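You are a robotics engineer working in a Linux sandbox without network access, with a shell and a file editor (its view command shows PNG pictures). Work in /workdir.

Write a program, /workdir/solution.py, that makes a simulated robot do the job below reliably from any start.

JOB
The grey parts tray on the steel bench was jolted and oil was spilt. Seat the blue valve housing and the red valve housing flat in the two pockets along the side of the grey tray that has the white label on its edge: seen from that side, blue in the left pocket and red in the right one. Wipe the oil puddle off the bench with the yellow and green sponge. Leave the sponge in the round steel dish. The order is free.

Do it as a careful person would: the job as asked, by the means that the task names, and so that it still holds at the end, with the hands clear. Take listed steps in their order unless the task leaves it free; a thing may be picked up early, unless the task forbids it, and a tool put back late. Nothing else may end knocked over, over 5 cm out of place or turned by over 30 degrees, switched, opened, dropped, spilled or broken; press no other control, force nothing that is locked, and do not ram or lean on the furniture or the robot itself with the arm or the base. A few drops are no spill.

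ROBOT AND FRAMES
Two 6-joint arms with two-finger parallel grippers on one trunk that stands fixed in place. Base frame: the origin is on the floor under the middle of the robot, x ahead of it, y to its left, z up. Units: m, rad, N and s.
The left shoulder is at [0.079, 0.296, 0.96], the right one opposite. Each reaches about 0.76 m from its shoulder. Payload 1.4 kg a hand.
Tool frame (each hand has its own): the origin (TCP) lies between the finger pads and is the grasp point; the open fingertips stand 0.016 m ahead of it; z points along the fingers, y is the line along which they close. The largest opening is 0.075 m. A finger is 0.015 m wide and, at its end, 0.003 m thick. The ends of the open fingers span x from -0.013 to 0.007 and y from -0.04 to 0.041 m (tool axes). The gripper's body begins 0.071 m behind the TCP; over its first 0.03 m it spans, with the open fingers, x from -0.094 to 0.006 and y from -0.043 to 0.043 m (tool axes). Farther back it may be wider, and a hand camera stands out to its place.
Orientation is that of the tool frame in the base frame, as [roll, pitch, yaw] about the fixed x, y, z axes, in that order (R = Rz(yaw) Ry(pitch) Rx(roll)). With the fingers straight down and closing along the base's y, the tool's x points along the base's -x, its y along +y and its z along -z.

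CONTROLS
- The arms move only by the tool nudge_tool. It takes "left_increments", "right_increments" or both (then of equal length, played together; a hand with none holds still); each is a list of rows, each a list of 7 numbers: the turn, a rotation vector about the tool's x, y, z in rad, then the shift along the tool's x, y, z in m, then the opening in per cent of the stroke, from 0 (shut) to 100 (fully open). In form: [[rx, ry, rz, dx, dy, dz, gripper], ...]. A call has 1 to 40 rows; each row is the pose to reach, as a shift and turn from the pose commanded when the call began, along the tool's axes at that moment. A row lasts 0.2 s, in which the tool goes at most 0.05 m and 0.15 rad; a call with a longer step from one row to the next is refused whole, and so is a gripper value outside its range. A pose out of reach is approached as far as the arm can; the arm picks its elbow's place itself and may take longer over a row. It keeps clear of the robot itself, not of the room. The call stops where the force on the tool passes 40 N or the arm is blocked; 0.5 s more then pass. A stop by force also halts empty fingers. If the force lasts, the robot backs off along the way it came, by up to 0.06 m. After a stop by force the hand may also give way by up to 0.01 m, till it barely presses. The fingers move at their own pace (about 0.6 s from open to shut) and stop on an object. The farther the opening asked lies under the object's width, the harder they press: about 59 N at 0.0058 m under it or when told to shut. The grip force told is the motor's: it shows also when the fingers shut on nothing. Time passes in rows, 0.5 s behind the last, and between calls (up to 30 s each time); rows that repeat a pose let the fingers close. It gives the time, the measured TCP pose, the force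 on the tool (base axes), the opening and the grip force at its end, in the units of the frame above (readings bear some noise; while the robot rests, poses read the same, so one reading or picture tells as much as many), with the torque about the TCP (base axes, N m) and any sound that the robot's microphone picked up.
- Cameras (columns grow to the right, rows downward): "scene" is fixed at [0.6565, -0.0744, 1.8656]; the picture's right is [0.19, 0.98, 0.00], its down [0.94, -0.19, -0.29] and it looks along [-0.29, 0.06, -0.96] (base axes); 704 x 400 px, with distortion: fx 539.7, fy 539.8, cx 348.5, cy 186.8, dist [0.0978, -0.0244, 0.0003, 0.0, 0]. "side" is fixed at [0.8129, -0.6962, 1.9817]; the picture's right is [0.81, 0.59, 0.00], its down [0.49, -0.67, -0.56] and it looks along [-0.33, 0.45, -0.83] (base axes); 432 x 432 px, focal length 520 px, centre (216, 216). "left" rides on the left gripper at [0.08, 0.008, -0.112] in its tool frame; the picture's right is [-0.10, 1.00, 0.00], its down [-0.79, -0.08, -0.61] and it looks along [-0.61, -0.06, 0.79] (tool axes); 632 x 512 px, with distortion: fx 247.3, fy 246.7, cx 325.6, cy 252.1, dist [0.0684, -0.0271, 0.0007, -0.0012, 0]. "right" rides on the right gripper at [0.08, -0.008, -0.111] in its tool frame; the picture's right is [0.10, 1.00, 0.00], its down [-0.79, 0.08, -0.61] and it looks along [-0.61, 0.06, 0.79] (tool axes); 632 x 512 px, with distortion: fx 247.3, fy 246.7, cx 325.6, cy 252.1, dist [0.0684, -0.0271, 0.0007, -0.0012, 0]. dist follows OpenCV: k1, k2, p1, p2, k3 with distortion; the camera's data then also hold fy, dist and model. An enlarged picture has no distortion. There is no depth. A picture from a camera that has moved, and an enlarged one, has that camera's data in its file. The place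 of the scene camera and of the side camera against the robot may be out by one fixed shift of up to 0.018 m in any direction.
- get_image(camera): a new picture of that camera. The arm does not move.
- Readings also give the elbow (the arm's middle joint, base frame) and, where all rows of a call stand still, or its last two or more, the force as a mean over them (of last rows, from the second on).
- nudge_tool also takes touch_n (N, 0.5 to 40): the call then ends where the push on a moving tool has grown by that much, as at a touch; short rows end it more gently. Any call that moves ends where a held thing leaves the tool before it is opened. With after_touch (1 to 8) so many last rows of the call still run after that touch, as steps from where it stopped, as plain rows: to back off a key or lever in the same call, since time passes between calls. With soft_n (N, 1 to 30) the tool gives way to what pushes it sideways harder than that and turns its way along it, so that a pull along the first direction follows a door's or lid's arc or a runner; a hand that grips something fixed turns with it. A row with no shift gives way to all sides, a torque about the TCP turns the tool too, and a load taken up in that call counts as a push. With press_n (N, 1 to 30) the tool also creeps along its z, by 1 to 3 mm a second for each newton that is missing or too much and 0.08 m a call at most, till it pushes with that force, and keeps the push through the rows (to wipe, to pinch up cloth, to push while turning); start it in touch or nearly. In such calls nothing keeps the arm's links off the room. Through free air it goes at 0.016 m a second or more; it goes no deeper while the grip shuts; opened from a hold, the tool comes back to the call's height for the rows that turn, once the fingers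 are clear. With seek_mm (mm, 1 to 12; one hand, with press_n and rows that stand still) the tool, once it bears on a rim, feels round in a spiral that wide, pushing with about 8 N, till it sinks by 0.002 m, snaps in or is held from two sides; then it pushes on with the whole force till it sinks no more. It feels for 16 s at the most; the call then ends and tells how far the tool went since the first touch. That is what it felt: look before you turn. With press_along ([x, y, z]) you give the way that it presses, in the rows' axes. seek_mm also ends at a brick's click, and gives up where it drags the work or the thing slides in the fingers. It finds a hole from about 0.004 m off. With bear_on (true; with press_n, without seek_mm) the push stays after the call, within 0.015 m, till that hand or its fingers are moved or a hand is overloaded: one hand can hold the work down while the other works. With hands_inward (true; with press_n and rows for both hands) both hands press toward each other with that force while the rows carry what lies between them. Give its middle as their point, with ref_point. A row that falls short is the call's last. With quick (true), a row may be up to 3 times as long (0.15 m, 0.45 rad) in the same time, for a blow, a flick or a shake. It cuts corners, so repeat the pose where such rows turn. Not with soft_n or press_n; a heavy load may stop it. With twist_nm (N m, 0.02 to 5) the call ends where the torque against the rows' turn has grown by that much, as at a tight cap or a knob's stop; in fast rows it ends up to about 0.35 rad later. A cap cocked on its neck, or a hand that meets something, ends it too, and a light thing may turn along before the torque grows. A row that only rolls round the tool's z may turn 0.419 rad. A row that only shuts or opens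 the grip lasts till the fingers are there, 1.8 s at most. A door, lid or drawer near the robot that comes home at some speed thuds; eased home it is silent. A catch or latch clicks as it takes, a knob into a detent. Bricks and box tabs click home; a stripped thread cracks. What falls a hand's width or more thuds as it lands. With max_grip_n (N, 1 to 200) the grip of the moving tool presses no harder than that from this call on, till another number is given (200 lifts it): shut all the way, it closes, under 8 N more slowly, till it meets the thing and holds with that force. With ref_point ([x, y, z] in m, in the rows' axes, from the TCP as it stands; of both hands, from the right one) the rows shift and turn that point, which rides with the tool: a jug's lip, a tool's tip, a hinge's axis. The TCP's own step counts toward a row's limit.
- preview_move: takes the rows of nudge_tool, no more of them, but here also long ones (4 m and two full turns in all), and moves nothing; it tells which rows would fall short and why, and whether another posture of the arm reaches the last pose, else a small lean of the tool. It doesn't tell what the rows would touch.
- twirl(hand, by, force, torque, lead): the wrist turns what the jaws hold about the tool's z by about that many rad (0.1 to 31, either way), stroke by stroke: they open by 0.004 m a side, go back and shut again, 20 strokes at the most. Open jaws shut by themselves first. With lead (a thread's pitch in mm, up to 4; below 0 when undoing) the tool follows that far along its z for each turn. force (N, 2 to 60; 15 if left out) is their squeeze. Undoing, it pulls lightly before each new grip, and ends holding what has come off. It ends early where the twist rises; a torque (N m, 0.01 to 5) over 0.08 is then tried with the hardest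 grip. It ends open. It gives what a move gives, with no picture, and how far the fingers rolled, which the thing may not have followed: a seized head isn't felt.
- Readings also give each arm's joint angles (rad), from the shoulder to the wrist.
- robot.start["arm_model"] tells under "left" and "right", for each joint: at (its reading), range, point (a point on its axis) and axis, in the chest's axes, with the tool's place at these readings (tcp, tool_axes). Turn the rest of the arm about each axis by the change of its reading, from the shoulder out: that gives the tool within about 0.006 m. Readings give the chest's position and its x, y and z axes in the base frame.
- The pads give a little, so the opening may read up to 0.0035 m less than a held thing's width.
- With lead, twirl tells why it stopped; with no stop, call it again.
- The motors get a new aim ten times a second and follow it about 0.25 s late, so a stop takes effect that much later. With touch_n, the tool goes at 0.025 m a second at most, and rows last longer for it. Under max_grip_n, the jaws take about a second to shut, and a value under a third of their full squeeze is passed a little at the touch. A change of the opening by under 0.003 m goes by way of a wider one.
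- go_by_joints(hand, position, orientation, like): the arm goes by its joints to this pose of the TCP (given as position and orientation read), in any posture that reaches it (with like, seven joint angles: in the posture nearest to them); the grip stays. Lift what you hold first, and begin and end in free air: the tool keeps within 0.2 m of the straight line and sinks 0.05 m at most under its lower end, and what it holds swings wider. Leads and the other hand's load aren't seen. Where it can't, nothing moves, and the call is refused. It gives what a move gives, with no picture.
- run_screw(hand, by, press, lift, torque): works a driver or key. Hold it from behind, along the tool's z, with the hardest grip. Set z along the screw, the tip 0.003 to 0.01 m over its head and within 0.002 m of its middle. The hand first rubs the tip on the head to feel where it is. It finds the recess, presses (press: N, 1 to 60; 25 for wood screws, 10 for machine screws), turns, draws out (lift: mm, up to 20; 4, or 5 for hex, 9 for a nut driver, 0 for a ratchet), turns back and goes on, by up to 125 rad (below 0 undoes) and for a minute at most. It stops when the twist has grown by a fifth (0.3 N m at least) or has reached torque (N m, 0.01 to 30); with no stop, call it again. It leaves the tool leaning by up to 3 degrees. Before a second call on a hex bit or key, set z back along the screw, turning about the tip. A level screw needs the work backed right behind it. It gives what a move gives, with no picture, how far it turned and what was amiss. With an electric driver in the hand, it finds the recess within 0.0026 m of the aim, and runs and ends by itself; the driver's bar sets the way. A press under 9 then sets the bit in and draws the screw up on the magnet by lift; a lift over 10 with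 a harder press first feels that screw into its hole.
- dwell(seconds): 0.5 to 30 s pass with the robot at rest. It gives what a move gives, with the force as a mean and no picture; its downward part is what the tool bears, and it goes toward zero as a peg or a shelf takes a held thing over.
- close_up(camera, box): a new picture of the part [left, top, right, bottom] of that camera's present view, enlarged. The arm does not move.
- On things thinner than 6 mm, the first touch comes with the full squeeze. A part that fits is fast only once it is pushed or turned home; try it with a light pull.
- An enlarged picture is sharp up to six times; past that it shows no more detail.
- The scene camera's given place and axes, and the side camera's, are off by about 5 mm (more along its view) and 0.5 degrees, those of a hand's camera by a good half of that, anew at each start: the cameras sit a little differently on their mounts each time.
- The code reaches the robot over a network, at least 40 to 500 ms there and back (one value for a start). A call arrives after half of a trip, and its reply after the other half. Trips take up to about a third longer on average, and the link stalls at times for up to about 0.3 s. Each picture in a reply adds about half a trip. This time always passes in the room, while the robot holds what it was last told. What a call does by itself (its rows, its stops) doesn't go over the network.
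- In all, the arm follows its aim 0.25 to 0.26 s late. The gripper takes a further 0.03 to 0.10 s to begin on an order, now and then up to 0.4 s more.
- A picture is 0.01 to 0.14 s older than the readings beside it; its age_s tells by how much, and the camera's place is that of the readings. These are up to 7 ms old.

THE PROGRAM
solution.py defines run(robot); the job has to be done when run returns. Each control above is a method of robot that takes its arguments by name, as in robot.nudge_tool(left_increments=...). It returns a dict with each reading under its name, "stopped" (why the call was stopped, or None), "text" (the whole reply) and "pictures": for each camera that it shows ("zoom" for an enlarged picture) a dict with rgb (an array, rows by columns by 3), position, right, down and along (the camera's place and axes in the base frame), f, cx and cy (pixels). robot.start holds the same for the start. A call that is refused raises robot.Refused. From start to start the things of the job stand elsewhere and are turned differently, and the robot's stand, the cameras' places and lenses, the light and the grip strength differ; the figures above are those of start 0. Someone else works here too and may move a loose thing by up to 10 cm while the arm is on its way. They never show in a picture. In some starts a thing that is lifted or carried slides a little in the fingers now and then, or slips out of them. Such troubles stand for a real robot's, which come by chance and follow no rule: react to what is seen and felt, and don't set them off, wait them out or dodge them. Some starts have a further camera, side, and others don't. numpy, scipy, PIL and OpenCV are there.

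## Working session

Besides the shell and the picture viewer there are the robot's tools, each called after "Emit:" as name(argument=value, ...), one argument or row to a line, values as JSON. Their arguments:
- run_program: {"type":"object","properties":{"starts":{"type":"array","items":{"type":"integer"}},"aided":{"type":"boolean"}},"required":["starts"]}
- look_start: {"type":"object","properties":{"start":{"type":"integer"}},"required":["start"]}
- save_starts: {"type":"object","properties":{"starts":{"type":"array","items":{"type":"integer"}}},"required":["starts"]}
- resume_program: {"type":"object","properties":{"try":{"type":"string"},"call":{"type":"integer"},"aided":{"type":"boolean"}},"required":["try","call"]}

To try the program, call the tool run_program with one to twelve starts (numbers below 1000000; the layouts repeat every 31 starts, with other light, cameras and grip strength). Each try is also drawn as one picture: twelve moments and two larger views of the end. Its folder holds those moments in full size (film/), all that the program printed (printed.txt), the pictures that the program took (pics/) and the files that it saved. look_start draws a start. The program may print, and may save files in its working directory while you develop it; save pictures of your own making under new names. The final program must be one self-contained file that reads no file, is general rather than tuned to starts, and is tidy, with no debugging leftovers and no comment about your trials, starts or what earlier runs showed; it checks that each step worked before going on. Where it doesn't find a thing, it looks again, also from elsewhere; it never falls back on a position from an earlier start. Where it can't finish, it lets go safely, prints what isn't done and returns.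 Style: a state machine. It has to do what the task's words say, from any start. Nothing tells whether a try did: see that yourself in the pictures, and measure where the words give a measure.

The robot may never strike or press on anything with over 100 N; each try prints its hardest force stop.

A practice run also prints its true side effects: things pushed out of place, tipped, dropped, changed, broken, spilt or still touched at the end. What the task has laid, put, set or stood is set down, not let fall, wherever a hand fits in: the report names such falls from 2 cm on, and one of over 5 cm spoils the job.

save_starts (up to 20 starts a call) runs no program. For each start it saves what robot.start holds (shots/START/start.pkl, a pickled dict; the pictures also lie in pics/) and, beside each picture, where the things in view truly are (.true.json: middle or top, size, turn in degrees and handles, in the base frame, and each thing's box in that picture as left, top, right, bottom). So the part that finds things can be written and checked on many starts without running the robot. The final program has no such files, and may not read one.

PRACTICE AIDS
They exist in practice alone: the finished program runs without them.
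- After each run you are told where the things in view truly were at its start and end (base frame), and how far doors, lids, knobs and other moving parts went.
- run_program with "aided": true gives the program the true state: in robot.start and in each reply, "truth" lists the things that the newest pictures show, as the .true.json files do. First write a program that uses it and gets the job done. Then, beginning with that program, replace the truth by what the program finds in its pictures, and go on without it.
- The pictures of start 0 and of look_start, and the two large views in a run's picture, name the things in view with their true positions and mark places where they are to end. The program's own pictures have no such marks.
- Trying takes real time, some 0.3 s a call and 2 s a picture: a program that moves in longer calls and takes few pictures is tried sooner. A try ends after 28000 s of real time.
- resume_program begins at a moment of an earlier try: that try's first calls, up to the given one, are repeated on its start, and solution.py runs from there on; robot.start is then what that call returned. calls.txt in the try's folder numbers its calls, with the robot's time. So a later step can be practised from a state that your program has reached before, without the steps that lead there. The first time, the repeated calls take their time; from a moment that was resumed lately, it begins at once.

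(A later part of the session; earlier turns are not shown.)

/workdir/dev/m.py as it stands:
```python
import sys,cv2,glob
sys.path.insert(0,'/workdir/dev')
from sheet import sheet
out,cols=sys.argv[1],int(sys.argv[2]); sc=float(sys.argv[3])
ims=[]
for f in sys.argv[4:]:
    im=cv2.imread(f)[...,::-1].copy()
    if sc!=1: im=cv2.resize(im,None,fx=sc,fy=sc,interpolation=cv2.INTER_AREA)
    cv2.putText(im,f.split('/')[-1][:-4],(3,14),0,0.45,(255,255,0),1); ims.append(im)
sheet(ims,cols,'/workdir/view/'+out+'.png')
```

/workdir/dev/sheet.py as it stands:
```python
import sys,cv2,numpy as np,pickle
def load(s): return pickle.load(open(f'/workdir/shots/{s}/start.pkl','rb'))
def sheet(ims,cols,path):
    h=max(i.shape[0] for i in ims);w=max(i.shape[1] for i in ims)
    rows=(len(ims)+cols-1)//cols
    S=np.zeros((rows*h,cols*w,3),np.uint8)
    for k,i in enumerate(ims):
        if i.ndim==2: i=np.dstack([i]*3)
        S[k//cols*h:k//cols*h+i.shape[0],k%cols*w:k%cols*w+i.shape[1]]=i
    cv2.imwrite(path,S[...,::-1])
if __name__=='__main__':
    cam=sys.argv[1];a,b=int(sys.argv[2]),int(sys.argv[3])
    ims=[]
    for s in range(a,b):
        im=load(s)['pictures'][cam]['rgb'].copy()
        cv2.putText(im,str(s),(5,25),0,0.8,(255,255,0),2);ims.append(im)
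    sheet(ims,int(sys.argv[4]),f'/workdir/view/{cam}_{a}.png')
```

```bash
cd /workdir; head -105 runs/008_start3/log.txt | cut -c1-200
```

```text
[  0    0.0] STATE SURVEY None
[  1    3.0]  move left 9 (218.7,481.0,998.4) yaw-134.4 tilt0.5 miss [-1.3  1.  -1.6] 0.5 F [-0.8, 0.2, 0.1] open 0.075 0.0  
[  2    6.9]  move right 15 (218.5,-480.4,1001.8) yaw134.4 tilt0.5 miss [-1.5 -0.4  1.8] 0.6 F [-2.2, 5.8, -3.2] open 0.075 0.1  
[  4    6.9]    fit grey tray 0.01 OK  s0.92 c1.00 v1.00 (465.3,341.4,813.2) yaw0.5 tilt0.1
[  5    6.9]    fit steel dish 0.01 OK  s0.93 c1.00 v1.00 (415.9,-377.2,813.3) yaw-0.5 tilt0.1
[  6    6.9]    fit sponge 0.01 OK  s0.93 c1.00 v1.00 (372.8,78.7,828.8) yaw43.8 tilt0.0
[  7    6.9]    fit blue housing 0.01 OK  s0.94 c0.87 v1.00 (410.2,166.4,799.2) yaw178.5 tilt0.0
[  8    6.9]    fit red housing 0.01 OK  s0.92 c0.90 v1.00 (510.5,148.4,808.6) yaw111.5 tilt0.0
[  9    6.9]    map grey tray (464.6,345.6,800.0) yaw0.5 tilt0.0
[  9    6.9]    map steel dish (414.5,-382.3,800.0) yaw-0.5 tilt0.0
[  9    6.9]    map sponge (368.8,80.6,800.0) yaw43.8 tilt0.0
[  9    6.9]    map blue housing (410.3,166.3,800.0) yaw178.5 tilt0.0
[  9    6.9]    map red housing (510.5,149.6,800.0) yaw111.5 tilt0.0
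[  9    6.9]    others [([0.619, 0.166], [0.045, 0.192, 0.045])]
[  9    6.9]    oil 1225 [ 0.369 -0.13 ] [ 0.445 -0.034]
[  9    6.9] STATE CHOOSE None
[  9    6.9] STATE READ_LABEL None
[ 10   16.2]  move left 9 (365.0,344.0,891.4) yaw-179.1 tilt20.2 miss [ 0.4 -0.8  1.4] 0.6 F [-2.7, 0.2, 1.1] open 0.075 0.1  
[ 11   16.2]    fit grey tray 0.04 OK  s0.82 c1.00 v0.79 (463.6,332.5,805.1) yaw-3.6 tilt4.9
[ 11   16.2]    err left [ 4.5 12.6 -1.3] [-4.   2.8  4. ]
[ 12   16.2] STATE CHOOSE None
[ 12   16.2]    plan left blue housing (410.3,166.3,800.0) yaw178.5 tilt0.0 tool (408.3,166.4,826.5) yaw178.5 tilt0.0 open 0.054 w 0.028 base 0.0 0.7 0.2s
[ 12   16.2]    plan left red housing (510.5,149.6,800.0) yaw111.5 tilt0.0 tool (509.7,151.4,826.5) yaw111.5 tilt0.0 open 0.054 w 0.028 base 0.0 2.6 0.2s
[ 12   16.2]    plan right sponge (368.8,80.6,800.0) yaw43.8 tilt0.0 tool (366.9,78.8,826.6) yaw-136.2 tilt4.0 open 0.075 w 0.032 base 2.2 5.3 0.2s
[ 12   16.2] STATE PICK blue housing
[ 12   16.2]    plan left blue housing (410.3,166.3,800.0) yaw178.5 tilt0.0 tool (408.3,166.4,826.5) yaw178.5 tilt0.0 open 0.054 w 0.028 base 0.0 0.7 0.2s
[ 13   20.4]  move left 7 (405.8,165.8,886.9) yaw178.4 tilt0.1 miss [-2.5 -0.5  0.4] 0.1 F [-6.0, 4.1, -1.8] open 0.075 0.0  
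[ 14   20.4]    fit blue housing 0.04 OK  s0.96 c0.85 v1.00 (410.8,156.4,796.4) yaw177.5 tilt1.3
[ 14   20.4]    err left [ 2.4 20.9  2.3] [-3.1  1.8  4.9]
[ 14   20.4]    plan left blue housing (410.3,166.3,800.0) yaw178.5 tilt0.0 tool (408.3,166.4,826.5) yaw178.5 tilt0.0 open 0.054 w 0.028 base 0.0 0.1 0.2s
[ 15   22.6]  move left 3 (410.5,166.8,850.5) yaw178.5 tilt0.1 miss [2.2 0.4 0.5] 0.1 F [-0.1, 0.4, 1.8] open 0.054 0.1  
[ 16   23.6]  move left 1 (407.3,165.7,847.4) yaw178.5 tilt0.2 miss [-1.  -0.7 -2.6] 0.2 F [7.0, -2.8, 0.1] open 0.054 0.0  
[ 17   24.6]  move left 1 (407.7,167.8,850.1) yaw178.1 tilt0.1 miss [-0.6  1.4  0.1] 0.3 F [2.4, -1.2, -2.4] open 0.054 0.0  
[ 18   25.7]  move left 1 (409.3,165.2,851.7) yaw178.7 tilt0.2 miss [ 1.  -1.2  1.7] 0.3 F [-1.9, 0.8, 1.2] open 0.054 0.0  
[ 19   26.7]  move left 1 (409.4,166.2,850.3) yaw178.3 tilt0.2 miss [ 1.1 -0.2  0.3] 0.3 F [1.2, -0.4, 1.3] open 0.054 0.1  
[ 20   26.7]    fit blue housing 0.015 OK  s0.96 c0.90 v1.00 (409.6,167.2,800.6) yaw178.7 tilt1.4
[ 20   26.7]    err left [ 3.8 18.9  1.7] [-1.9  2.4  4.7]
[ 21   28.3]  move left 1 (405.1,167.1,846.5) yaw178.4 tilt0.8 miss [-3.3  0.7 -3.5] 0.8 F [-0.4, -1.0, -1.7] open 0.054 0.1  
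[ 22   29.4]  move left 1 (411.6,164.5,852.3) yaw178.5 tilt0.9 miss [ 3.2 -1.9  2.3] 0.9 F [5.9, -4.8, -0.9] open 0.054 0.1  
[ 23   30.4]  move left 1 (407.7,166.4,851.1) yaw178.6 tilt0.2 miss [-0.7  0.   1.1] 0.2 F [0.5, -0.3, 2.1] open 0.054 0.0  
[ 24   30.4]    fit blue housing 0.015 OK  s0.96 c0.90 v1.00 (410.3,166.8,799.8) yaw178.6 tilt0.2
[ 24   30.4]    err left [ 3.8 18.2  1.9] [-1.6  2.4  4.6]
[ 25   32.7]  move left 4 (408.8,166.6,826.4) yaw178.5 tilt0.1 miss [ 0.5  0.2 -0.1] 0.1 F [-1.0, -1.4, 1.9] open 0.054 0.0  
[ 26   32.7]    fit blue housing 0.015 OK  s0.97 c0.90 v1.00 (410.0,166.3,800.3) yaw178.4 tilt0.3
[ 26   32.7]    err left [ 4.2 18.1  1.6] [-1.4  2.5  4.7]
[ 27   34.5]  grip (0,) 0.0272 52.3 (408.7,166.6,825.9) yaw178.7 tilt0.3 
[ 28   36.2]  move left 4 (408.2,167.5,840.0) yaw178.6 tilt0.7 miss [-0.5  0.9 -3.9] 0.5 F [1.1, -1.3, -2.7] open 0.0272 52.1  
[ 29   37.2]  move left 1 (409.3,164.9,846.2) yaw178.6 tilt0.2 miss [ 0.6 -1.7  2.3] 0.4 F [2.6, -1.1, -2.3] open 0.0272 52.2  
[ 30   37.2]    load s0.96 c0.90 (410.8,164.9,820.4) yaw178.6 tilt0.4 inhand [-1.5  0.2 25.7] dturn [-0.2 -0.1 -0.1]
[ 30   37.2] STATE SEAT blue housing
[ 31   38.8]  move left 1 (406.8,166.2,853.7) yaw178.6 tilt0.3 miss [-2.5  1.3 -2.5] 0.5 F [-0.1, 0.0, -2.7] open 0.0272 52.3  
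[ 32   42.9]  move left 16 (429.1,393.8,860.6) yaw90.6 tilt0.2 miss [1.1 0.  1.8] 0.3 F [4.1, -0.6, -0.9] open 0.0272 52.3  
[ 33   42.9]    load s0.90 c0.89 (428.3,392.1,834.7) yaw90.7 tilt1.3 inhand [-1.7 -0.9 25.9] dturn [ 1.  -0.8 -0.1]
[ 33   42.9]    fit grey tray 0.04 OK  s0.78 c1.00 v0.63 (467.7,349.7,804.7) yaw0.6 tilt1.7
[ 33   42.9]    err left [ 0.9 15.7 -4.7] [-3.1  2.3  4.6]
[ 34   44.8]  move left 2 (428.5,394.5,848.6) yaw90.2 tilt1.8 miss [-0.1  0.9  1.7] 0.4 F [0.1, 0.7, 0.8] open 0.0272 51.9  
[ 35   45.8]  move left 1 (426.5,393.0,843.9) yaw90.6 tilt0.8 miss [-2.1 -0.6 -3. ] 0.8 F [-7.5, -0.2, -0.9] open 0.0272 51.5  
[ 36   46.9]  move left 1 (430.1,394.5,846.5) yaw90.3 tilt1.6 miss [ 1.5  0.9 -0.4] 0.3 F [5.1, 0.5, -3.5] open 0.0272 52.1  
[ 37   47.9]  move left 1 (428.2,393.5,848.4) yaw90.3 tilt1.5 miss [-0.4 -0.1  1.5] 0.2 F [6.6, 1.1, -2.8] open 0.0272 52.0  
[ 38   47.9]    load s0.95 c0.90 (428.3,392.0,822.7) yaw90.1 tilt0.9 inhand [-1.8 -0.5 25.7] dturn [-0.7  0.4  0.3]
[ 38   47.9]    fit grey tray 0.015 OK  s0.83 c1.00 v0.30 (464.8,343.8,800.4) yaw0.3 tilt0.2
[ 38   47.9]    err left [ 0.5 17.3 -5.1] [-3.   2.2  4.7]
[ 39   49.6]  move left 1 (429.5,392.8,847.2) yaw90.8 tilt0.6 miss [ 0.9 -1.1  0.5] 0.2 F [-5.0, -0.5, -0.7] open 0.0272 51.7  
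[ 40   50.7]  move left 1 (429.2,395.4,846.5) yaw90.9 tilt0.7 miss [ 0.6  1.5 -0.2] 0.2 F [2.4, -0.2, 1.2] open 0.0272 52.3  
[ 41   51.7]  move left 1 (426.8,393.3,846.4) yaw90.8 tilt0.6 miss [-1.8 -0.6 -0.3] 0.3 F [4.3, 1.0, -0.8] open 0.0272 52.0  
[ 42   52.8]  move left 1 (429.1,394.1,845.6) yaw90.4 tilt0.8 miss [ 0.5  0.2 -1.1] 0.4 F [-4.6, 0.4, -1.1] open 0.0272 51.8  
[ 43   52.8]    load s0.95 c0.91 (429.0,392.7,820.4) yaw90.2 tilt0.3 inhand [-1.6 -0.3 25.2] dturn [-0.1 -0.  -0.1]
[ 43   52.8]    fit grey tray 0.015 OK  s0.84 c1.00 v0.31 (464.6,346.1,799.5) yaw0.5 tilt0.0
[ 43   52.8]    err left [ 0.5 16.8 -4.6] [-3.   2.2  4.7]
[ 44   55.4]  move left 5 (428.8,394.0,834.6) yaw90.9 tilt0.7 miss [0.4 0.3 1.5] 0.3 F [-1.1, -0.3, 1.4] open 0.0272 51.8  
[ 45   55.4]    load s0.96 c0.90 (428.5,393.6,810.5) yaw90.5 tilt0.8 inhand [-0.8 -0.5 24.1] dturn [0.1 0.7 0.2]
[ 45   55.4]    fit grey tray 0.015 BAD s0.36 c1.00 v0.28 (462.9,361.8,799.4) yaw-2.5 tilt0.4
[ 46   55.4]    load s0.87 c0.89 (428.4,393.1,809.6) yaw90.9 tilt0.1 inhand [-1.2 -0.5 25. ] dturn [-0.2 -0.9 -0.4]
[ 46   55.4]    fit grey tray 0.04 BAD s0.49 c1.00 v0.59 (464.1,363.9,800.0) yaw0.3 tilt1.0
[ 46   55.4]    fit grey tray 0.13 BAD s0.28 c1.00 v0.68 (350.0,425.3,800.5) yaw-0.5 tilt0.9
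[ 46   55.4] PRINT SEAT: the left camera does not show the grey tray
[ 46   55.4] STATE RECOVER blue housing
[ 46   55.4] STATE PUT_DOWN blue housing
[ 47   58.3]  move left 2 (428.7,394.2,858.6) yaw91.1 tilt0.8 miss [-0.1  0.2 -1. ] 0.3 F [-1.9, 0.5, -2.9] open 0.0272 52.2  
[ 48   62.4]  move left 16 (410.4,165.7,860.1) yaw178.4 tilt0.6 miss [ 1.  -1.1  0.5] 0.5 F [-5.4, 3.3, -0.5] open 0.0272 51.8  
[ 49   63.6]  move left 2 (409.4,166.8,840.9) yaw178.2 tilt0.7 miss [-0.   0.   0.9] 0.4 F [2.7, -0.7, 0.4] open 0.0272 51.7  
[ 50   65.3]  move left 4 (410.0,166.5,825.8) yaw178.5 tilt0.6 miss [ 0.6 -0.3  0.8] 0.2 F [-0.5, 0.2, 1.4] open 0.0272 51.9  
[ 51   66.5]  grip (0.048,) 0.0483 0.1 (410.1,166.6,825.7) yaw178.7 tilt0.7 
[ 52   68.4]  move left 5 (408.8,167.2,874.0) yaw178.8 tilt1.0 miss [-1.3  0.6 -1.7] 0.4 F [0.3, -0.6, -2.1] open 0.0483 0.0  
[ 52   68.4] STATE SURVEY blue housing
[ 53   71.8]  move left 13 (219.4,480.7,1000.3) yaw-134.7 tilt0.1 miss [-0.6  0.7  0.3] 0.5 F [-2.5, -2.7, -3.5] open 0.0483 0.0  
[ 54   71.8]    fit grey tray 0.02 OK  s0.86 c1.00 v1.00 (464.6,341.3,812.3) yaw0.5 tilt0.0
[ 54   71.8]    fit steel dish 0.02 OK  s0.93 c1.00 v1.00 (415.0,-379.7,809.8) yaw-1.2 tilt0.0
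[ 54   71.8]    fit sponge 0.02 OK  s0.82 c1.00 v1.00 (372.1,78.2,825.1) yaw44.2 tilt0.0
[ 54   71.8]    fit blue housing 0.02 OK  s0.87 c0.79 v1.00 (419.1,169.8,791.7) yaw178.2 tilt0.0
[ 54   71.8]    fit red housing 0.02 OK  s0.97 c0.92 v1.00 (510.5,144.9,825.4) yaw111.5 tilt0.0
[ 54   71.8]    map grey tray (464.0,345.3,800.0) yaw0.5 tilt0.0
[ 54   71.8]    map steel dish (414.0,-383.5,800.0) yaw-1.2 tilt0.0
[ 54   71.8]    map sponge (368.6,79.9,800.0) yaw44.2 tilt0.0
[ 54   71.8]    map red housing (510.5,148.2,800.0) yaw111.5 tilt0.0
[ 54   71.8]    map blue housing (419.8,168.5,800.0) yaw178.2 tilt0.0
[ 54   71.8]    others [([0.62, 0.166], [0.192, 0.045, 0.045])]
[ 54   71.8]    oil 1225 [ 0.369 -0.13 ] [ 0.445 -0.034]
[ 54   71.8] STATE CHOOSE blue housing
[ 54   71.8]    plan left blue housing (419.8,168.5,800.0) yaw178.2 tilt0.0 tool (417.8,168.6,826.5) yaw178.2 tilt0.0 open 0.054 w 0.028 base 0.0 1.6 0.1s
[ 54   71.8]    plan left red housing (510.5,148.2,800.0) yaw111.5 tilt0.0 tool (509.7,150.1,826.5) yaw111.5 tilt0.0 open 0.054 w 0.028 base 0.0 4.0 0.1s
[ 54   71.8]    plan right sponge (368.6,79.9,800.0) yaw44.2 tilt0.0 tool (366.8,78.1,826.6) yaw-135.8 tilt4.0 open 0.075 w 0.032 base 2.2 5.3 0.1s
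[ 54   71.8] STATE PICK red housing
[ 54   71.8]    plan left red housing (510.5,148.2,800.0) yaw111.5 tilt0.0 tool (509.7,150.1,826.5) yaw111.5 tilt0.0 open 0.054 w 0.028 base 0.0 4.0 0.1s
[ 55   77.5]  move left 18 (480.0,181.2,900.3) yaw123.3 tilt0.8 miss [-0.7 -1.9  2.4] 0.7 F [-9.0, 3.6, -1.5] open 0.075 0.0  
```

View /workdir/runs/008_start3/film.png

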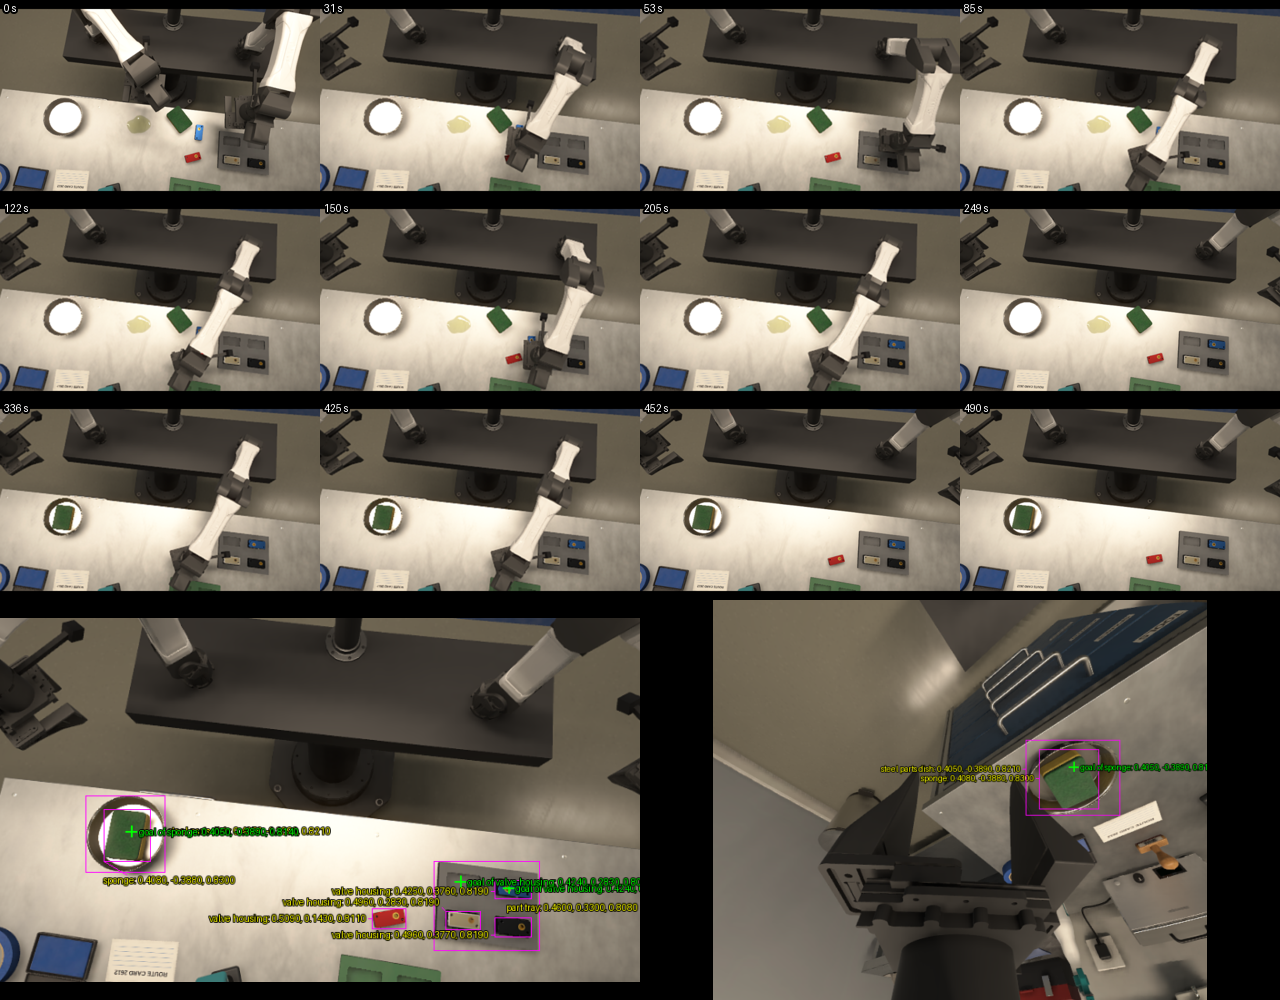

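```bash
cd /workdir; ls runs/008_start3/*.jpg | xargs -n1 basename | tr '\n' ' '; grep -n "BAD" runs/008_start3/log.txt | cut -c1-150 | head -30; P=runs/008_start3; python3 dev/m.py a 3 1 $P/f011* $P/f033*grey* $P/f043*grey* $(ls $P/*BAD* | sed -n '1p;4p;7p')
```

```text
f011_01_grey.jpg f014_02_blue.jpg f020_03_blue.jpg f024_04_blue.jpg f026_05_blue.jpg f033_06_grey.jpg f038_07_grey.jpg f043_08_grey.jpg f045_09_grey_BAD.jpg f046_10_grey_BAD.jpg f046_11_grey_BAD.jpg f060_12_red.jpg f065_13_red.jpg f069_14_red.jpg f073_15_load.jpg f078_16_red.jpg f078_17_load.jpg f078_18_grey.jpg f078_19_grey.jpg f080_20_load.jpg f080_21_grey.jpg f084_22_grey.jpg f086_23_load.jpg f086_24_grey.jpg f089_25_load.jpg f089_26_grey_BAD.jpg f090_27_grey_BAD.jpg f090_28_grey_BAD.jpg f102_29_blue_BAD.jpg f102_30_blue.jpg f104_31_blue.jpg f109_32_blue.jpg f113_33_blue.jpg f118_34_blue.jpg f126_35_blue.jpg f126_36_load.jpg f126_37_grey.jpg f126_38_grey.jpg f130_39_grey.jpg f135_40_grey.jpg f140_41_grey.jpg f142_42_load.jpg f142_43_grey.jpg f145_44_grey.jpg f145_45_blue.jpg f151_46_red.jpg f155_47_red.jpg f160_48_red.jpg f163_49_red.jpg f171_50_grey.jpg f171_51_grey_BAD.jpg f174_52_grey_BAD.jpg f175_53_grey.jpg f175_54_grey_BAD.jpg f180_55_grey_BAD.jpg f181_56_grey_BAD.jpg f181_57_grey_BAD.jpg f193_58_sponge.jpg f196_59_sponge.jpg f201_60_sponge.jpg f206_61_sponge.jpg f209_62_load.jpg f223_63_load.jpg f223_64_steel.jpg f223_65_steel.jpg f225_66_load.jpg f225_67_steel.jpg f227_68_load.jpg f227_69_steel.jpg f237_70_red.jpg f241_71_red.jpg f246_72_red.jpg f250_73_load.jpg f253_74_grey_BAD.jpg f253_75_grey_BAD.jpg f264_76_red.jpg f268_77_red.jpg f273_78_red.jpg f281_79_grey_BAD.jpg f281_80_grey_BAD.jpg f292_81_red.jpg f298_82_red.jpg f302_83_red.jpg f307_84_red.jpg f311_85_load.jpg f315_86_grey_BAD.jpg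 f315_87_grey_BAD.jpg f326_88_red.jpg f332_89_red.jpg f337_90_red.jpg 72:[ 45   55.4]    fit grey tray 0.015 BAD s0.36 c1.00 v0.28 (462.9,361.8,799.4) yaw-2.5 tilt0.4
74:[ 46   55.4]    fit grey tray 0.04 BAD s0.49 c1.00 v0.59 (464.1,363.9,800.0) yaw0.3 tilt1.0
75:[ 46   55.4]    fit grey tray 0.13 BAD s0.28 c1.00 v0.68 (350.0,425.3,800.5) yaw-0.5 tilt0.9
155:[ 89  116.7]    fit grey tray 0.015 BAD s0.41 c1.00 v0.21 (465.6,341.9,804.7) yaw4.3 tilt2.2
157:[ 90  116.7]    fit grey tray 0.04 BAD s0.52 c1.00 v0.52 (464.9,346.6,803.0) yaw-0.2 tilt2.6
158:[ 90  116.7]    fit grey tray 0.13 BAD s0.54 c1.00 v0.52 (464.8,346.4,802.4) yaw-0.2 tilt2.2
191:[102  140.0]    fit blue housing 0.04 BAD s0.37 c0.58 v0.85 (435.8,209.5,798.8) yaw-178.7 tilt0.8
308:[171  222.8]    fit grey tray 0.13 BAD s0.55 c0.93 v0.60 (453.1,328.4,802.6) yaw1.5 tilt1.7
313:[174  226.1]    fit grey tray 0.015 BAD s0.48 c1.00 v0.25 (454.2,317.1,799.1) yaw0.9 tilt0.8
316:[175  226.1]    fit grey tray 0.13 BAD s0.27 c1.00 v0.75 (328.4,307.0,799.0) yaw1.1 tilt1.6
323:[180  231.8]    fit grey tray 0.015 BAD s0.37 c1.00 v0.24 (458.8,323.7,806.9) yaw4.1 tilt2.6
325:[181  231.8]    fit grey tray 0.04 BAD s0.49 c1.00 v0.46 (457.3,333.0,807.9) yaw0.7 tilt3.9
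326:[181  231.8]    fit grey tray 0.13 BAD s0.27 c1.00 v0.75 (329.2,310.7,798.6) yaw1.8 tilt1.9
454:[253  345.3]    fit grey tray 0.04 BAD s0.54 c0.93 v0.62 (455.0,321.2,802.1) yaw2.0 tilt1.7
455:[253  345.3]    fit grey tray 0.13 BAD s0.54 c0.93 v0.62 (455.0,321.1,802.1) yaw2.0 tilt1.7
508:[281  388.6]    fit grey tray 0.04 BAD s0.50 c0.93 v0.61 (456.1,318.9,804.7) yaw1.3 tilt2.9
509:[281  388.6]    fit grey tray 0.13 BAD s0.47 c0.93 v0.63 (456.4,319.2,804.0) yaw2.6 tilt2.4
569:[315  436.7]    fit grey tray 0.04 BAD s0.51 c0.93 v0.63 (456.5,319.0,802.4) yaw1.7 tilt1.7
570:[315  436.7]    fit grey tray 0.13 BAD s0.38 c0.93 v0.65 (460.4,315.8,800.8) yaw5.1 tilt1.7
```

View /workdir/view/a.png

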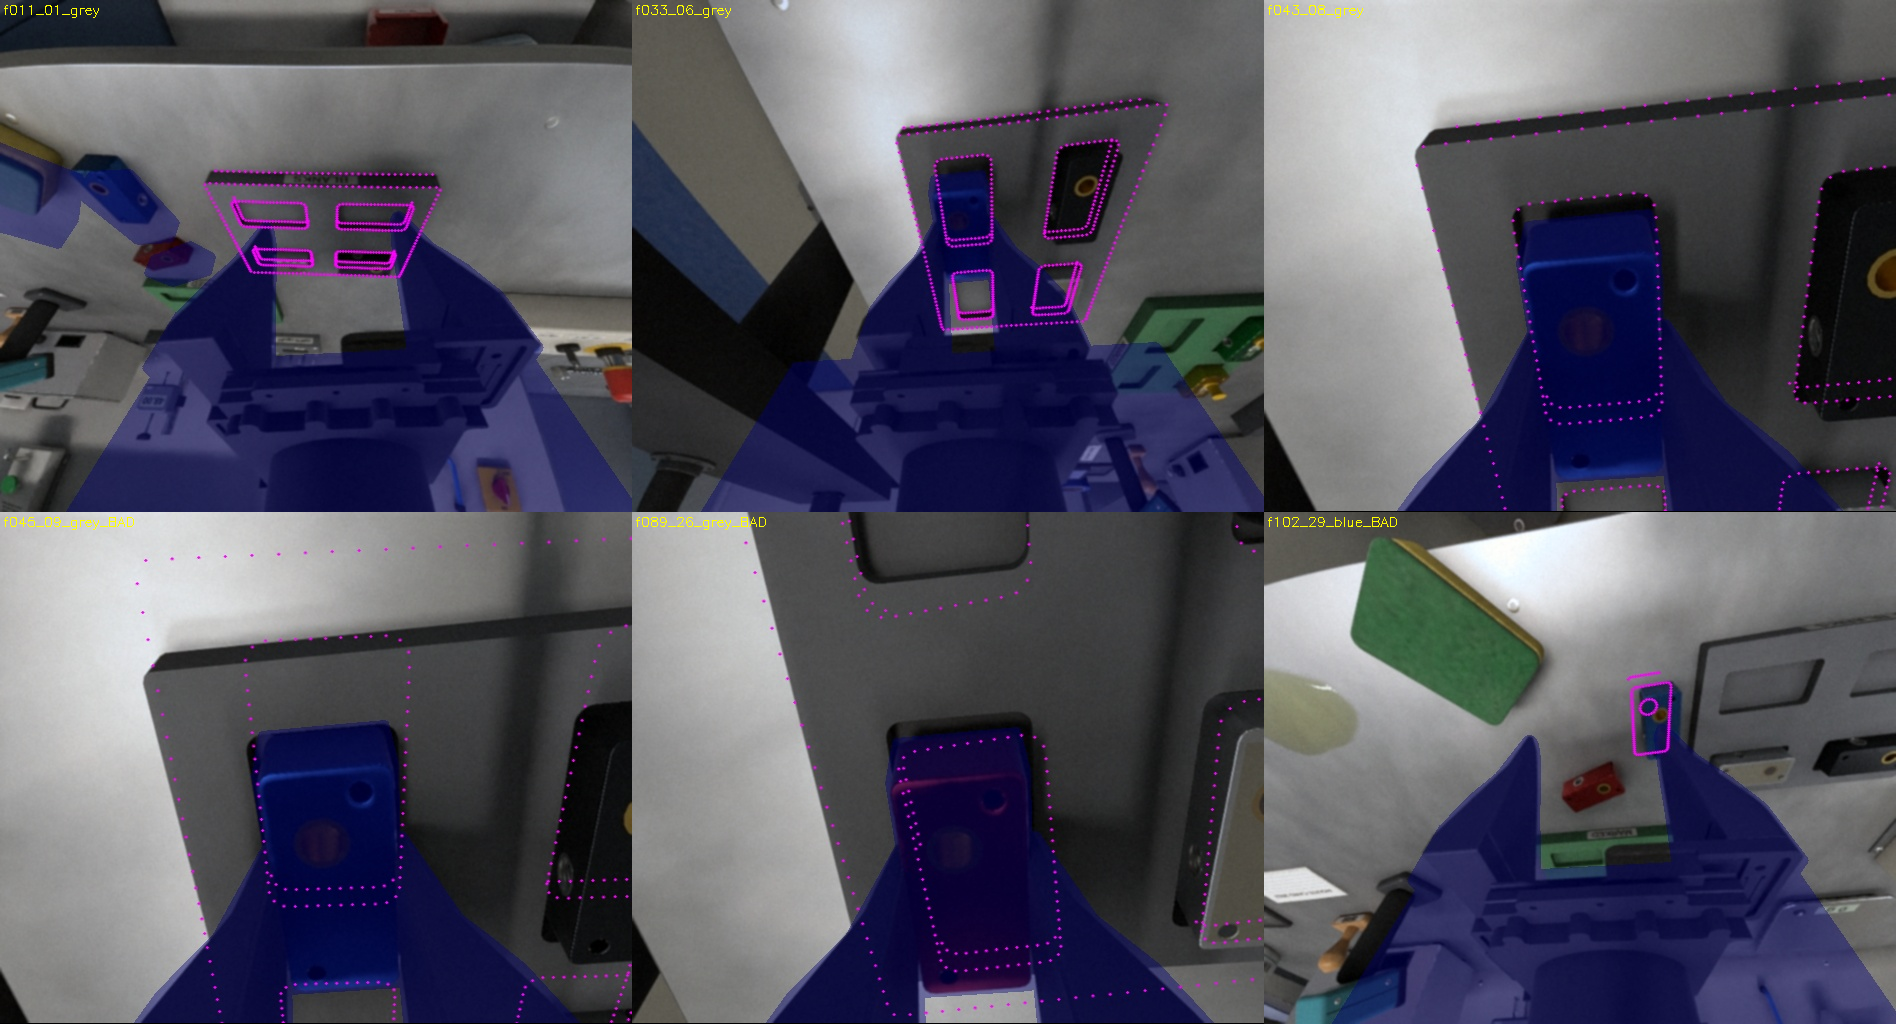

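```bash
cd /workdir; grep -n -B14 -A3 "blocked\|not in the fingers" runs/008_start7/log.txt | cut -c1-190 | head -75; echo; sed -n '160,196p' runs/008_start3/log.txt | cut -c1-170
```

```text
114-[ 63   70.1]    fit red housing 0.015 OK  s0.95 c0.76 v1.00 (528.1,115.0,801.6) yaw-3.0 tilt0.3
115-[ 63   70.1]    err left [-8.5  4.1 -1. ] [ 0.6  0.3 -0.3]
116-[ 64   71.1]  move left 1 (525.8,114.6,826.0) yaw177.2 tilt12.2 miss [ 1.2 -1.4 -0.5] 0.3 F [-2.3, 1.6, -3.1] open 0.054 0.0  
117-[ 65   72.0]  move left 1 (524.2,117.8,828.5) yaw177.0 tilt12.0 miss [-0.4  1.8  2. ] 0.1 F [2.2, -0.3, 0.9] open 0.054 0.1  
118-[ 66   72.9]  move left 1 (527.9,113.7,829.3) yaw177.0 tilt12.6 miss [ 3.3 -2.3  2.8] 0.7 F [-8.3, 4.0, 0.9] open 0.054 0.0  
119-[ 67   73.7]  move left 1 (521.2,118.6,820.8) yaw177.2 tilt11.2 miss [-3.4  2.6 -5.7] 0.9 F [-1.9, 1.3, -0.3] open 0.054 0.0  
120-[ 68   73.7]    fit red housing 0.015 OK  s0.95 c0.71 v1.00 (528.3,115.8,800.0) yaw-3.1 tilt0.4
121-[ 68   73.7]    err left [-8.5  3.9 -1. ] [ 1.   0.4 -0.2]
122-[ 69   74.7]  move left 1 (525.3,114.8,827.5) yaw177.0 tilt12.2 miss [ 0.7 -1.2  0.9] 0.3 F [-5.0, 2.7, -2.3] open 0.054 0.1  
123-[ 70   75.6]  move left 1 (523.8,116.4,825.9) yaw177.0 tilt11.7 miss [-0.8  0.4 -0.7] 0.4 F [-1.7, -0.2, -0.9] open 0.054 0.1  
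124-[ 71   75.6]    fit red housing 0.015 OK  s0.96 c0.83 v1.00 (528.2,116.1,799.7) yaw-3.0 tilt0.2
125-[ 71   75.6]    err left [-8.6  3.6 -0.7] [ 1.   0.2 -0.2]
126-[ 72   77.8]  grip (0,) 0.0273 51.8 (523.0,115.7,829.4) yaw176.9 tilt11.9 
127-[ 73   79.1]  move left 4 (524.2,115.5,844.9) yaw177.0 tilt12.0 miss [ 1.2 -0.2 -2.5] 0.2 F [-1.1, 0.2, -2.0] open 0.0 35.8  
128:[ 73   79.1] PRINT PICK: the red housing is not in the fingers
129-[ 73   79.1] STATE RECOVER red housing
130-[ 74   80.0]  move left 5 (524.9,115.0,846.7) yaw177.0 tilt12.2 miss [  0.7  -0.5 -48.2] 0.2 F [3.4, -2.0, 1.1] open 0.0 35.5  stopped in row 2 (left hand): the held thing left the tool;
131-[ 74   80.0] STATE SURVEY red housing
--
145-[ 77   84.0] STATE CHOOSE red housing
146-[ 77   84.0]    plan left red housing (529.1,116.9,800.0) yaw-1.9 tilt0.0 tool (526.0,117.0,826.6) yaw178.1 tilt8.0 open 0.054 w 0.028 base 4.6 6.3 0.2s
147-[ 77   84.0]    plan right sponge (343.5,-8.1,800.0) yaw45.9 tilt0.0 tool (342.1,-9.5,826.5) yaw-134.1 tilt0.0 open 0.075 w 0.032 base 0.0 3.2 0.1s
148-[ 77   84.0] STATE PICK red housing
149-[ 77   84.0]    plan left red housing (529.1,116.9,800.0) yaw-1.9 tilt0.0 tool (526.0,117.0,826.6) yaw178.1 tilt8.0 open 0.054 w 0.028 base 4.6 6.3 0.2s
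150-[ 78   89.9]  move left 17 (519.6,118.2,880.4) yaw178.1 tilt8.7 miss [-6.4  1.2 -6.3] 0.7 F [-2.2, 1.2, -1.9] open 0.0751 0.0  
151-[ 79   90.7]  move left 1 (520.9,119.7,875.9) yaw178.2 tilt8.7 miss [ -5.1   2.7 -10.8] 0.9 F [-0.4, 1.0, -0.7] open 0.0751 0.0  
152-[ 80   91.5]  move left 1 (520.7,119.4,891.7) yaw178.5 tilt11.5 miss [-5.3  2.4  5. ] 3.6 F [11.3, -4.6, 2.4] open 0.0751 0.0  
153-[ 81   92.3]  move left 1 (492.4,128.0,867.2) yaw178.1 tilt8.1 miss [-33.6  11.  -19.5] 0.4 F [11.5, -4.8, 1.7] open 0.0751 0.1  
154-[ 82   92.3]    fit red housing 0.04 OK  s0.85 c0.90 v1.00 (532.4,114.7,797.3) yaw-1.4 tilt2.2
155-[ 82   92.3]    err left [-10.6   8.7   2.1] [-1.   1.1 -0.7]
156-[ 82   92.3]    plan left red housing (529.1,116.9,800.0) yaw-1.9 tilt0.0 tool (525.5,117.0,826.6) yaw178.1 tilt12.0 open 0.054 w 0.028 base 7.4 7.6 0.4s
157-[ 83   93.9]  move left 2 (459.0,145.5,863.1) yaw178.1 tilt12.4 miss [-66.5  28.4 -23.5] 0.5 F [8.6, -4.1, 0.6] open 0.0751 0.1  
158-[ 84   95.3]  move left 3 (366.3,181.8,836.5) yaw179.6 tilt23.3 miss [-159.2   64.7  -50.1] 11.7 F [4.6, -2.0, 11.5] open 0.0748 0.1  
159:[ 85   97.4]  move left 6 (368.8,181.5,841.3) yaw-177.7 tilt40.9 miss [-156.7   64.4  -45.3] 29.4 F [1.1, -1.8, 7.0] open 0.0748 0.0  stopped in row 5 (left hand): the arm was blocked (h
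160:[ 85   97.4] PRINT PICK: the left hand was stopped: stopped in row 5 (left hand): the arm was blocked (hand on something outside); the commanded pose is now the measured one
161-[ 85   97.4] STATE RECOVER red housing
162-[ 86   99.0]  move left 5 (357.9,186.5,881.3) yaw-178.8 tilt37.1 miss [-10.9   5.  -10. ] 3.8 F [2.2, -1.4, -3.3] open 0.0751 0.0  
163-[ 86   99.0] STATE SURVEY red housing
--
307-[163  200.5]    others [([0.623, 0.101], [0.189, 0.081, 0.045]), ([0.66, -0.191], [0.082, 0.058, 0.17])]
308-[163  200.5]    oil 1518 [ 0.349 -0.188] [ 0.431 -0.088]
309-[163  200.5] STATE CHOOSE red housing
310-[163  200.5]    plan left red housing (526.4,116.4,800.0) yaw-1.2 tilt0.0 tool (523.3,116.4,826.6) yaw178.8 tilt8.0 open 0.054 w 0.028 base 4.6 6.3 0.2s
311-[163  200.5] STATE PICK red housing
312-[163  200.5]    plan left red housing (526.4,116.4,800.0) yaw-1.2 tilt0.0 tool (523.3,116.4,826.6) yaw178.8 tilt8.0 open 0.054 w 0.028 base 4.6 6.3 0.2s
313-[164  205.3]  move left 17 (519.0,117.6,868.1) yaw179.0 tilt7.5 miss [ -4.3   1.1 -18.5] 3.4 F [-9.5, 4.3, -1.0] open 0.0751 0.1  
314-[165  206.3]  move left 1 (514.0,120.9,875.0) yaw178.4 tilt7.3 miss [ -9.3   4.4 -11.6] 0.8 F [-8.5, 3.3, -1.8] open 0.0751 0.1  
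315-[166  207.1]  move left 1 (508.8,122.1,884.7) yaw179.2 tilt9.9 miss [-14.5   5.6  -1.9] 2.1 F [12.3, -4.6, 2.7] open 0.0751 0.0  
316-[167  208.1]  move left 1 (458.9,141.2,862.9) yaw178.8 tilt8.8 miss [-64.4  24.7 -23.7] 0.9 F [8.1, -3.2, 0.0] open 0.0751 0.1  
317-[168  208.1]    fit red housing 0.04 OK  s0.91 c0.78 v1.00 (531.5,111.4,796.0) yaw-1.4 tilt1.5
318-[168  208.1]    err left [-10.9   6.2   5.8] [ 1.3  1.6 -0.4]
319-[168  208.1]    plan left red housing (526.4,116.4,800.0) yaw-1.2 tilt0.0 tool (523.3,116.4,826.6) yaw178.8 tilt8.0 open 0.054 w 0.028 base 4.6 4.7 0.2s
320-[169  210.1]  move left 3 (352.5,182.5,841.4) yaw179.4 tilt23.4 miss [-170.7   66.   -45.2] 15.6 F [3.3, -1.7, 16.0] open 0.0748 0.1  
321:[170  212.2]  move left 7 (356.8,181.9,846.8) yaw-177.7 tilt40.7 miss [-166.4   65.4  -39.8] 33.0 F [0.7, 0.0, 1.6] open 0.0751 0.2  stopped in row 6 (left hand): the arm was blocked (ha
322:[170  212.2] PRINT PICK: the left hand was stopped: stopped in row 6 (left hand): the arm was blocked (hand on something outside); the commanded pose is now the measured one
323-[170  212.2] STATE RECOVER red housing
324-[171  213.8]  move left 5 (345.3,186.1,887.1) yaw-178.8 tilt36.7 miss [-11.5   4.2  -9.7] 4.0 F [-0.3, -0.4, -2.5] open 0.0751 0.1  
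325-[171  213.8] STATE SURVEY red housing
--
337-[173  216.8]    others [([0.623, 0.103], [0.186, 0.081, 0.045]), ([0.661, -0.192], [0.08, 0.059, 0.17])]
338-[173  216.8]    oil 1518 [ 0.349 -0.188] [ 0.431 -0.088]
339-[173  216.8] STATE CHOOSE red housing
340-[173  216.8]    plan left red housing (526.4,116.4,800.0) yaw-1.3 tilt0.0 tool (523.3,116.4,826.6) yaw178.7 tilt8.0 open 0.054 w 0.028 base 4.6 6.3 0.2s
341-[173  216.8] STATE PICK red housing
342-[173  216.8]    plan left red housing (526.4,116.4,800.0) yaw-1.3 tilt0.0 tool (523.3,116.4,826.6) yaw178.7 tilt8.0 open 0.054 w 0.028 base 4.6 6.3 0.2s
343-[174  221.6]  move left 17 (519.3,117.8,869.2) yaw179.4 tilt6.8 miss [ -3.9   1.3 -17.4] 4.1 F [-10.9, 3.5, -0.8] open 0.0751 0.1  
344-[175  222.3]  move left 1 (514.1,119.6,871.1) yaw178.7 tilt6.5 miss [ -9.1   3.1 -15.5] 1.6 F [12.9, -5.2, -0.2] open 0.0751 0.1  
345-[176  223.1]  move left 1 (510.1,121.3,885.5) yaw178.8 tilt8.9 miss [-13.1   4.8  -1.1] 0.9 F [13.1, -5.7, 2.2] open 0.0751 0.1  
346-[177  224.2]  move left 1 (472.1,135.2,867.9) yaw178.6 tilt8.7 miss [-51.1  18.7 -18.7] 0.8 F [-2.2, 0.9, -1.9] open 0.0751 0.1  
347-[178  224.2]    fit red housing 0.04 OK  s0.87 c0.80 v1.00 (525.9,118.0,801.3) yaw-1.4 tilt1.2
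348-[178  224.2]    err left [-11.2   5.6   3.6] [ 0.3  0.9 -0.3]
349-[178  224.2]    plan left red housing (526.4,116.4,800.0) yaw-1.3 tilt0.0 tool (523.3,116.4,826.6) yaw178.7 tilt8.0 open 0.054 w 0.028 base 4.6 4.7 0.2s
350-[179  226.2]  move left 2 (358.9,179.4,838.4) yaw179.3 tilt16.9 miss [-164.4   63.   -48.3] 9.1 F [5.6, -1.8, 8.2] open 0.0748 0.1  
351:[180  228.2]  move left 7 (352.2,183.5,844.0) yaw-178.2 tilt40.6 miss [-171.1   67.1  -42.7] 32.9 F [2.2, -0.2, 2.1] open 0.0748 0.1  stopped in row 6 (left hand): the arm was blocked (h
352:[180  228.2] PRINT PICK: the left hand was stopped: stopped in row 6 (left hand): the arm was blocked (hand on something outside); the commanded pose is now the measured one

[ 90  116.7] STATE RECOVER red housing
[ 90  116.7] STATE PUT_DOWN red housing
[ 91  119.6]  move left 2 (426.1,300.3,865.1) yaw90.7 tilt0.7 miss [-3.   1.2 -0.9] 0.3 F [-2.5, -0.3, -2.0] open 0.0274 52.3  
[ 92  122.2]  move left 9 (508.5,154.0,872.4) yaw112.1 tilt2.0 miss [-1.6  2.9  6.4] 0.8 F [-10.6, 5.2, -2.1] open 0.0272 51.9  
[ 93  123.7]  move left 3 (511.3,151.0,840.3) yaw113.0 tilt1.2 miss [ 1.2 -0.1 -0.7] 0.6 F [-3.0, 0.2, 0.6] open 0.0272 52.1  
[ 94  125.1]  move left 3 (511.6,149.5,827.9) yaw112.3 tilt1.5 miss [ 1.5 -1.6  1.9] 0.2 F [3.5, -1.3, -0.3] open 0.0272 52.4  
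[ 95  126.4]  grip (0.048,) 0.0483 0.0 (511.8,149.9,826.9) yaw112.2 tilt1.6 
[ 96  128.2]  move left 5 (508.6,151.1,872.4) yaw112.1 tilt1.3 miss [-3.2  1.2 -4.5] 0.4 F [-11.0, 6.7, -1.1] open 0.0483 0.0  
[ 96  128.2] STATE SURVEY red housing
[ 97  132.7]  move left 18 (244.6,441.2,990.2) yaw-145.6 tilt1.3 miss [-4.3 -5.9  2.9] 1.3 F [-2.3, -2.2, -3.6] open 0.0483 0.1  
[ 98  134.1]  move left 3 (219.3,480.6,997.4) yaw-133.7 tilt0.5 miss [-0.7  0.6 -2.6] 0.6 F [-1.6, -3.0, -2.9] open 0.0483 0.1  
[ 99  134.1]    fit grey tray 0.02 OK  s0.85 c1.00 v1.00 (464.6,341.4,812.0) yaw0.5 tilt0.0
[ 99  134.1]    fit steel dish 0.02 OK  s0.93 c1.00 v1.00 (415.0,-379.5,810.2) yaw-1.7 tilt0.0
[ 99  134.1]    fit sponge 0.02 OK  s0.82 c1.00 v1.00 (372.1,78.2,825.3) yaw44.2 tilt0.0
[ 99  134.1]    fit blue housing 0.02 OK  s0.87 c0.80 v1.00 (419.1,169.6,792.7) yaw178.2 tilt0.0
[ 99  134.1]    fit red housing 0.02 OK  s0.97 c0.92 v1.00 (514.6,149.1,824.7) yaw112.7 tilt0.0
[ 99  134.1]    map grey tray (464.0,345.3,800.0) yaw0.5 tilt0.0
[ 99  134.1]    map steel dish (414.0,-383.5,800.0) yaw-1.7 tilt0.0
[ 99  134.1]    map sponge (368.6,79.8,800.0) yaw44.2 tilt0.0
[ 99  134.1]    map blue housing (419.8,168.5,800.0) yaw178.2 tilt0.0
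[ 99  134.1]    map red housing (514.7,152.4,800.0) yaw112.7 tilt0.0
[ 99  134.1]    others [([0.62, 0.164], [0.189, 0.045, 0.045])]
[ 99  134.1]    oil 1225 [ 0.369 -0.13 ] [ 0.445 -0.034]
[ 99  134.1] STATE CHOOSE red housing
[ 99  134.1]    plan left blue housing (419.8,168.5,800.0) yaw178.2 tilt0.0 tool (417.8,168.6,826.5) yaw178.2 tilt0.0 open 0.054 w 0.028 base 0.0 1.7 0.1s
[ 99  134.1]    plan left red housing (514.7,152.4,800.0) yaw112.7 tilt0.0 tool (513.9,154.3,826.5) yaw112.7 tilt0.0 open 0.054 w 0.028 base 0.0 4.0 0.1s
[ 99  134.1]    plan right sponge (368.6,79.8,800.0) yaw44.2 tilt0.0 tool (366.8,78.1,826.6) yaw-135.8 tilt4.0 open 0.075 w 0.032 base 2.2 5.3 0.2s
[ 99  134.1] STATE PICK blue housing
[ 99  134.1]    plan left blue housing (419.8,168.5,800.0) yaw178.2 tilt0.0 tool (417.8,168.6,826.5) yaw178.2 tilt0.0 open 0.054 w 0.028 base 0.0 1.7 0.1s
[100  138.9]  move left 13 (428.1,165.2,885.7) yaw178.3 tilt1.5 miss [10.3 -3.4 -0.8] 1.5 F [-8.9, 3.7, -1.7] open 0.075 0.1  
[101  140.0]  move left 1 (417.7,167.3,883.0) yaw178.2 tilt0.0 miss [-0.1 -1.3 -3.5] 0.1 F [6.5, -2.3, -0.6] open 0.075 0.2  
[102  140.0]    fit blue housing 0.04 BAD s0.37 c0.58 v0.85 (435.8,209.5,798.8) yaw-178.7 tilt0.8
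[102  140.0]    fit blue housing 0.13 OK  s0.70 c0.86 v0.70 (430.7,214.9,809.5) yaw4.0 tilt1.1
[102  140.0]    err left [  0.8  19.2 -13.1] [-2.4  2.   4.6]
[102  140.0]    plan left blue housing (432.1,214.6,800.0) yaw4.0 tilt0.0 tool (430.1,214.4,826.5) yaw-176.0 tilt0.0 open 0.042 w 0.028 base 6.0 6.2 0.1s
[103  142.1]  move left 2 (426.9,215.0,887.9) yaw-176.1 tilt0.3 miss [-3.2  0.5  1.4] 0.3 F [-5.1, 1.5, -3.3] open 0.075 0.0  
[104  142.1]    fit blue housing 0.04 OK  s0.83 c0.85 v1.00 (447.2,221.7,784.5) yaw3.2 tilt0.6
```

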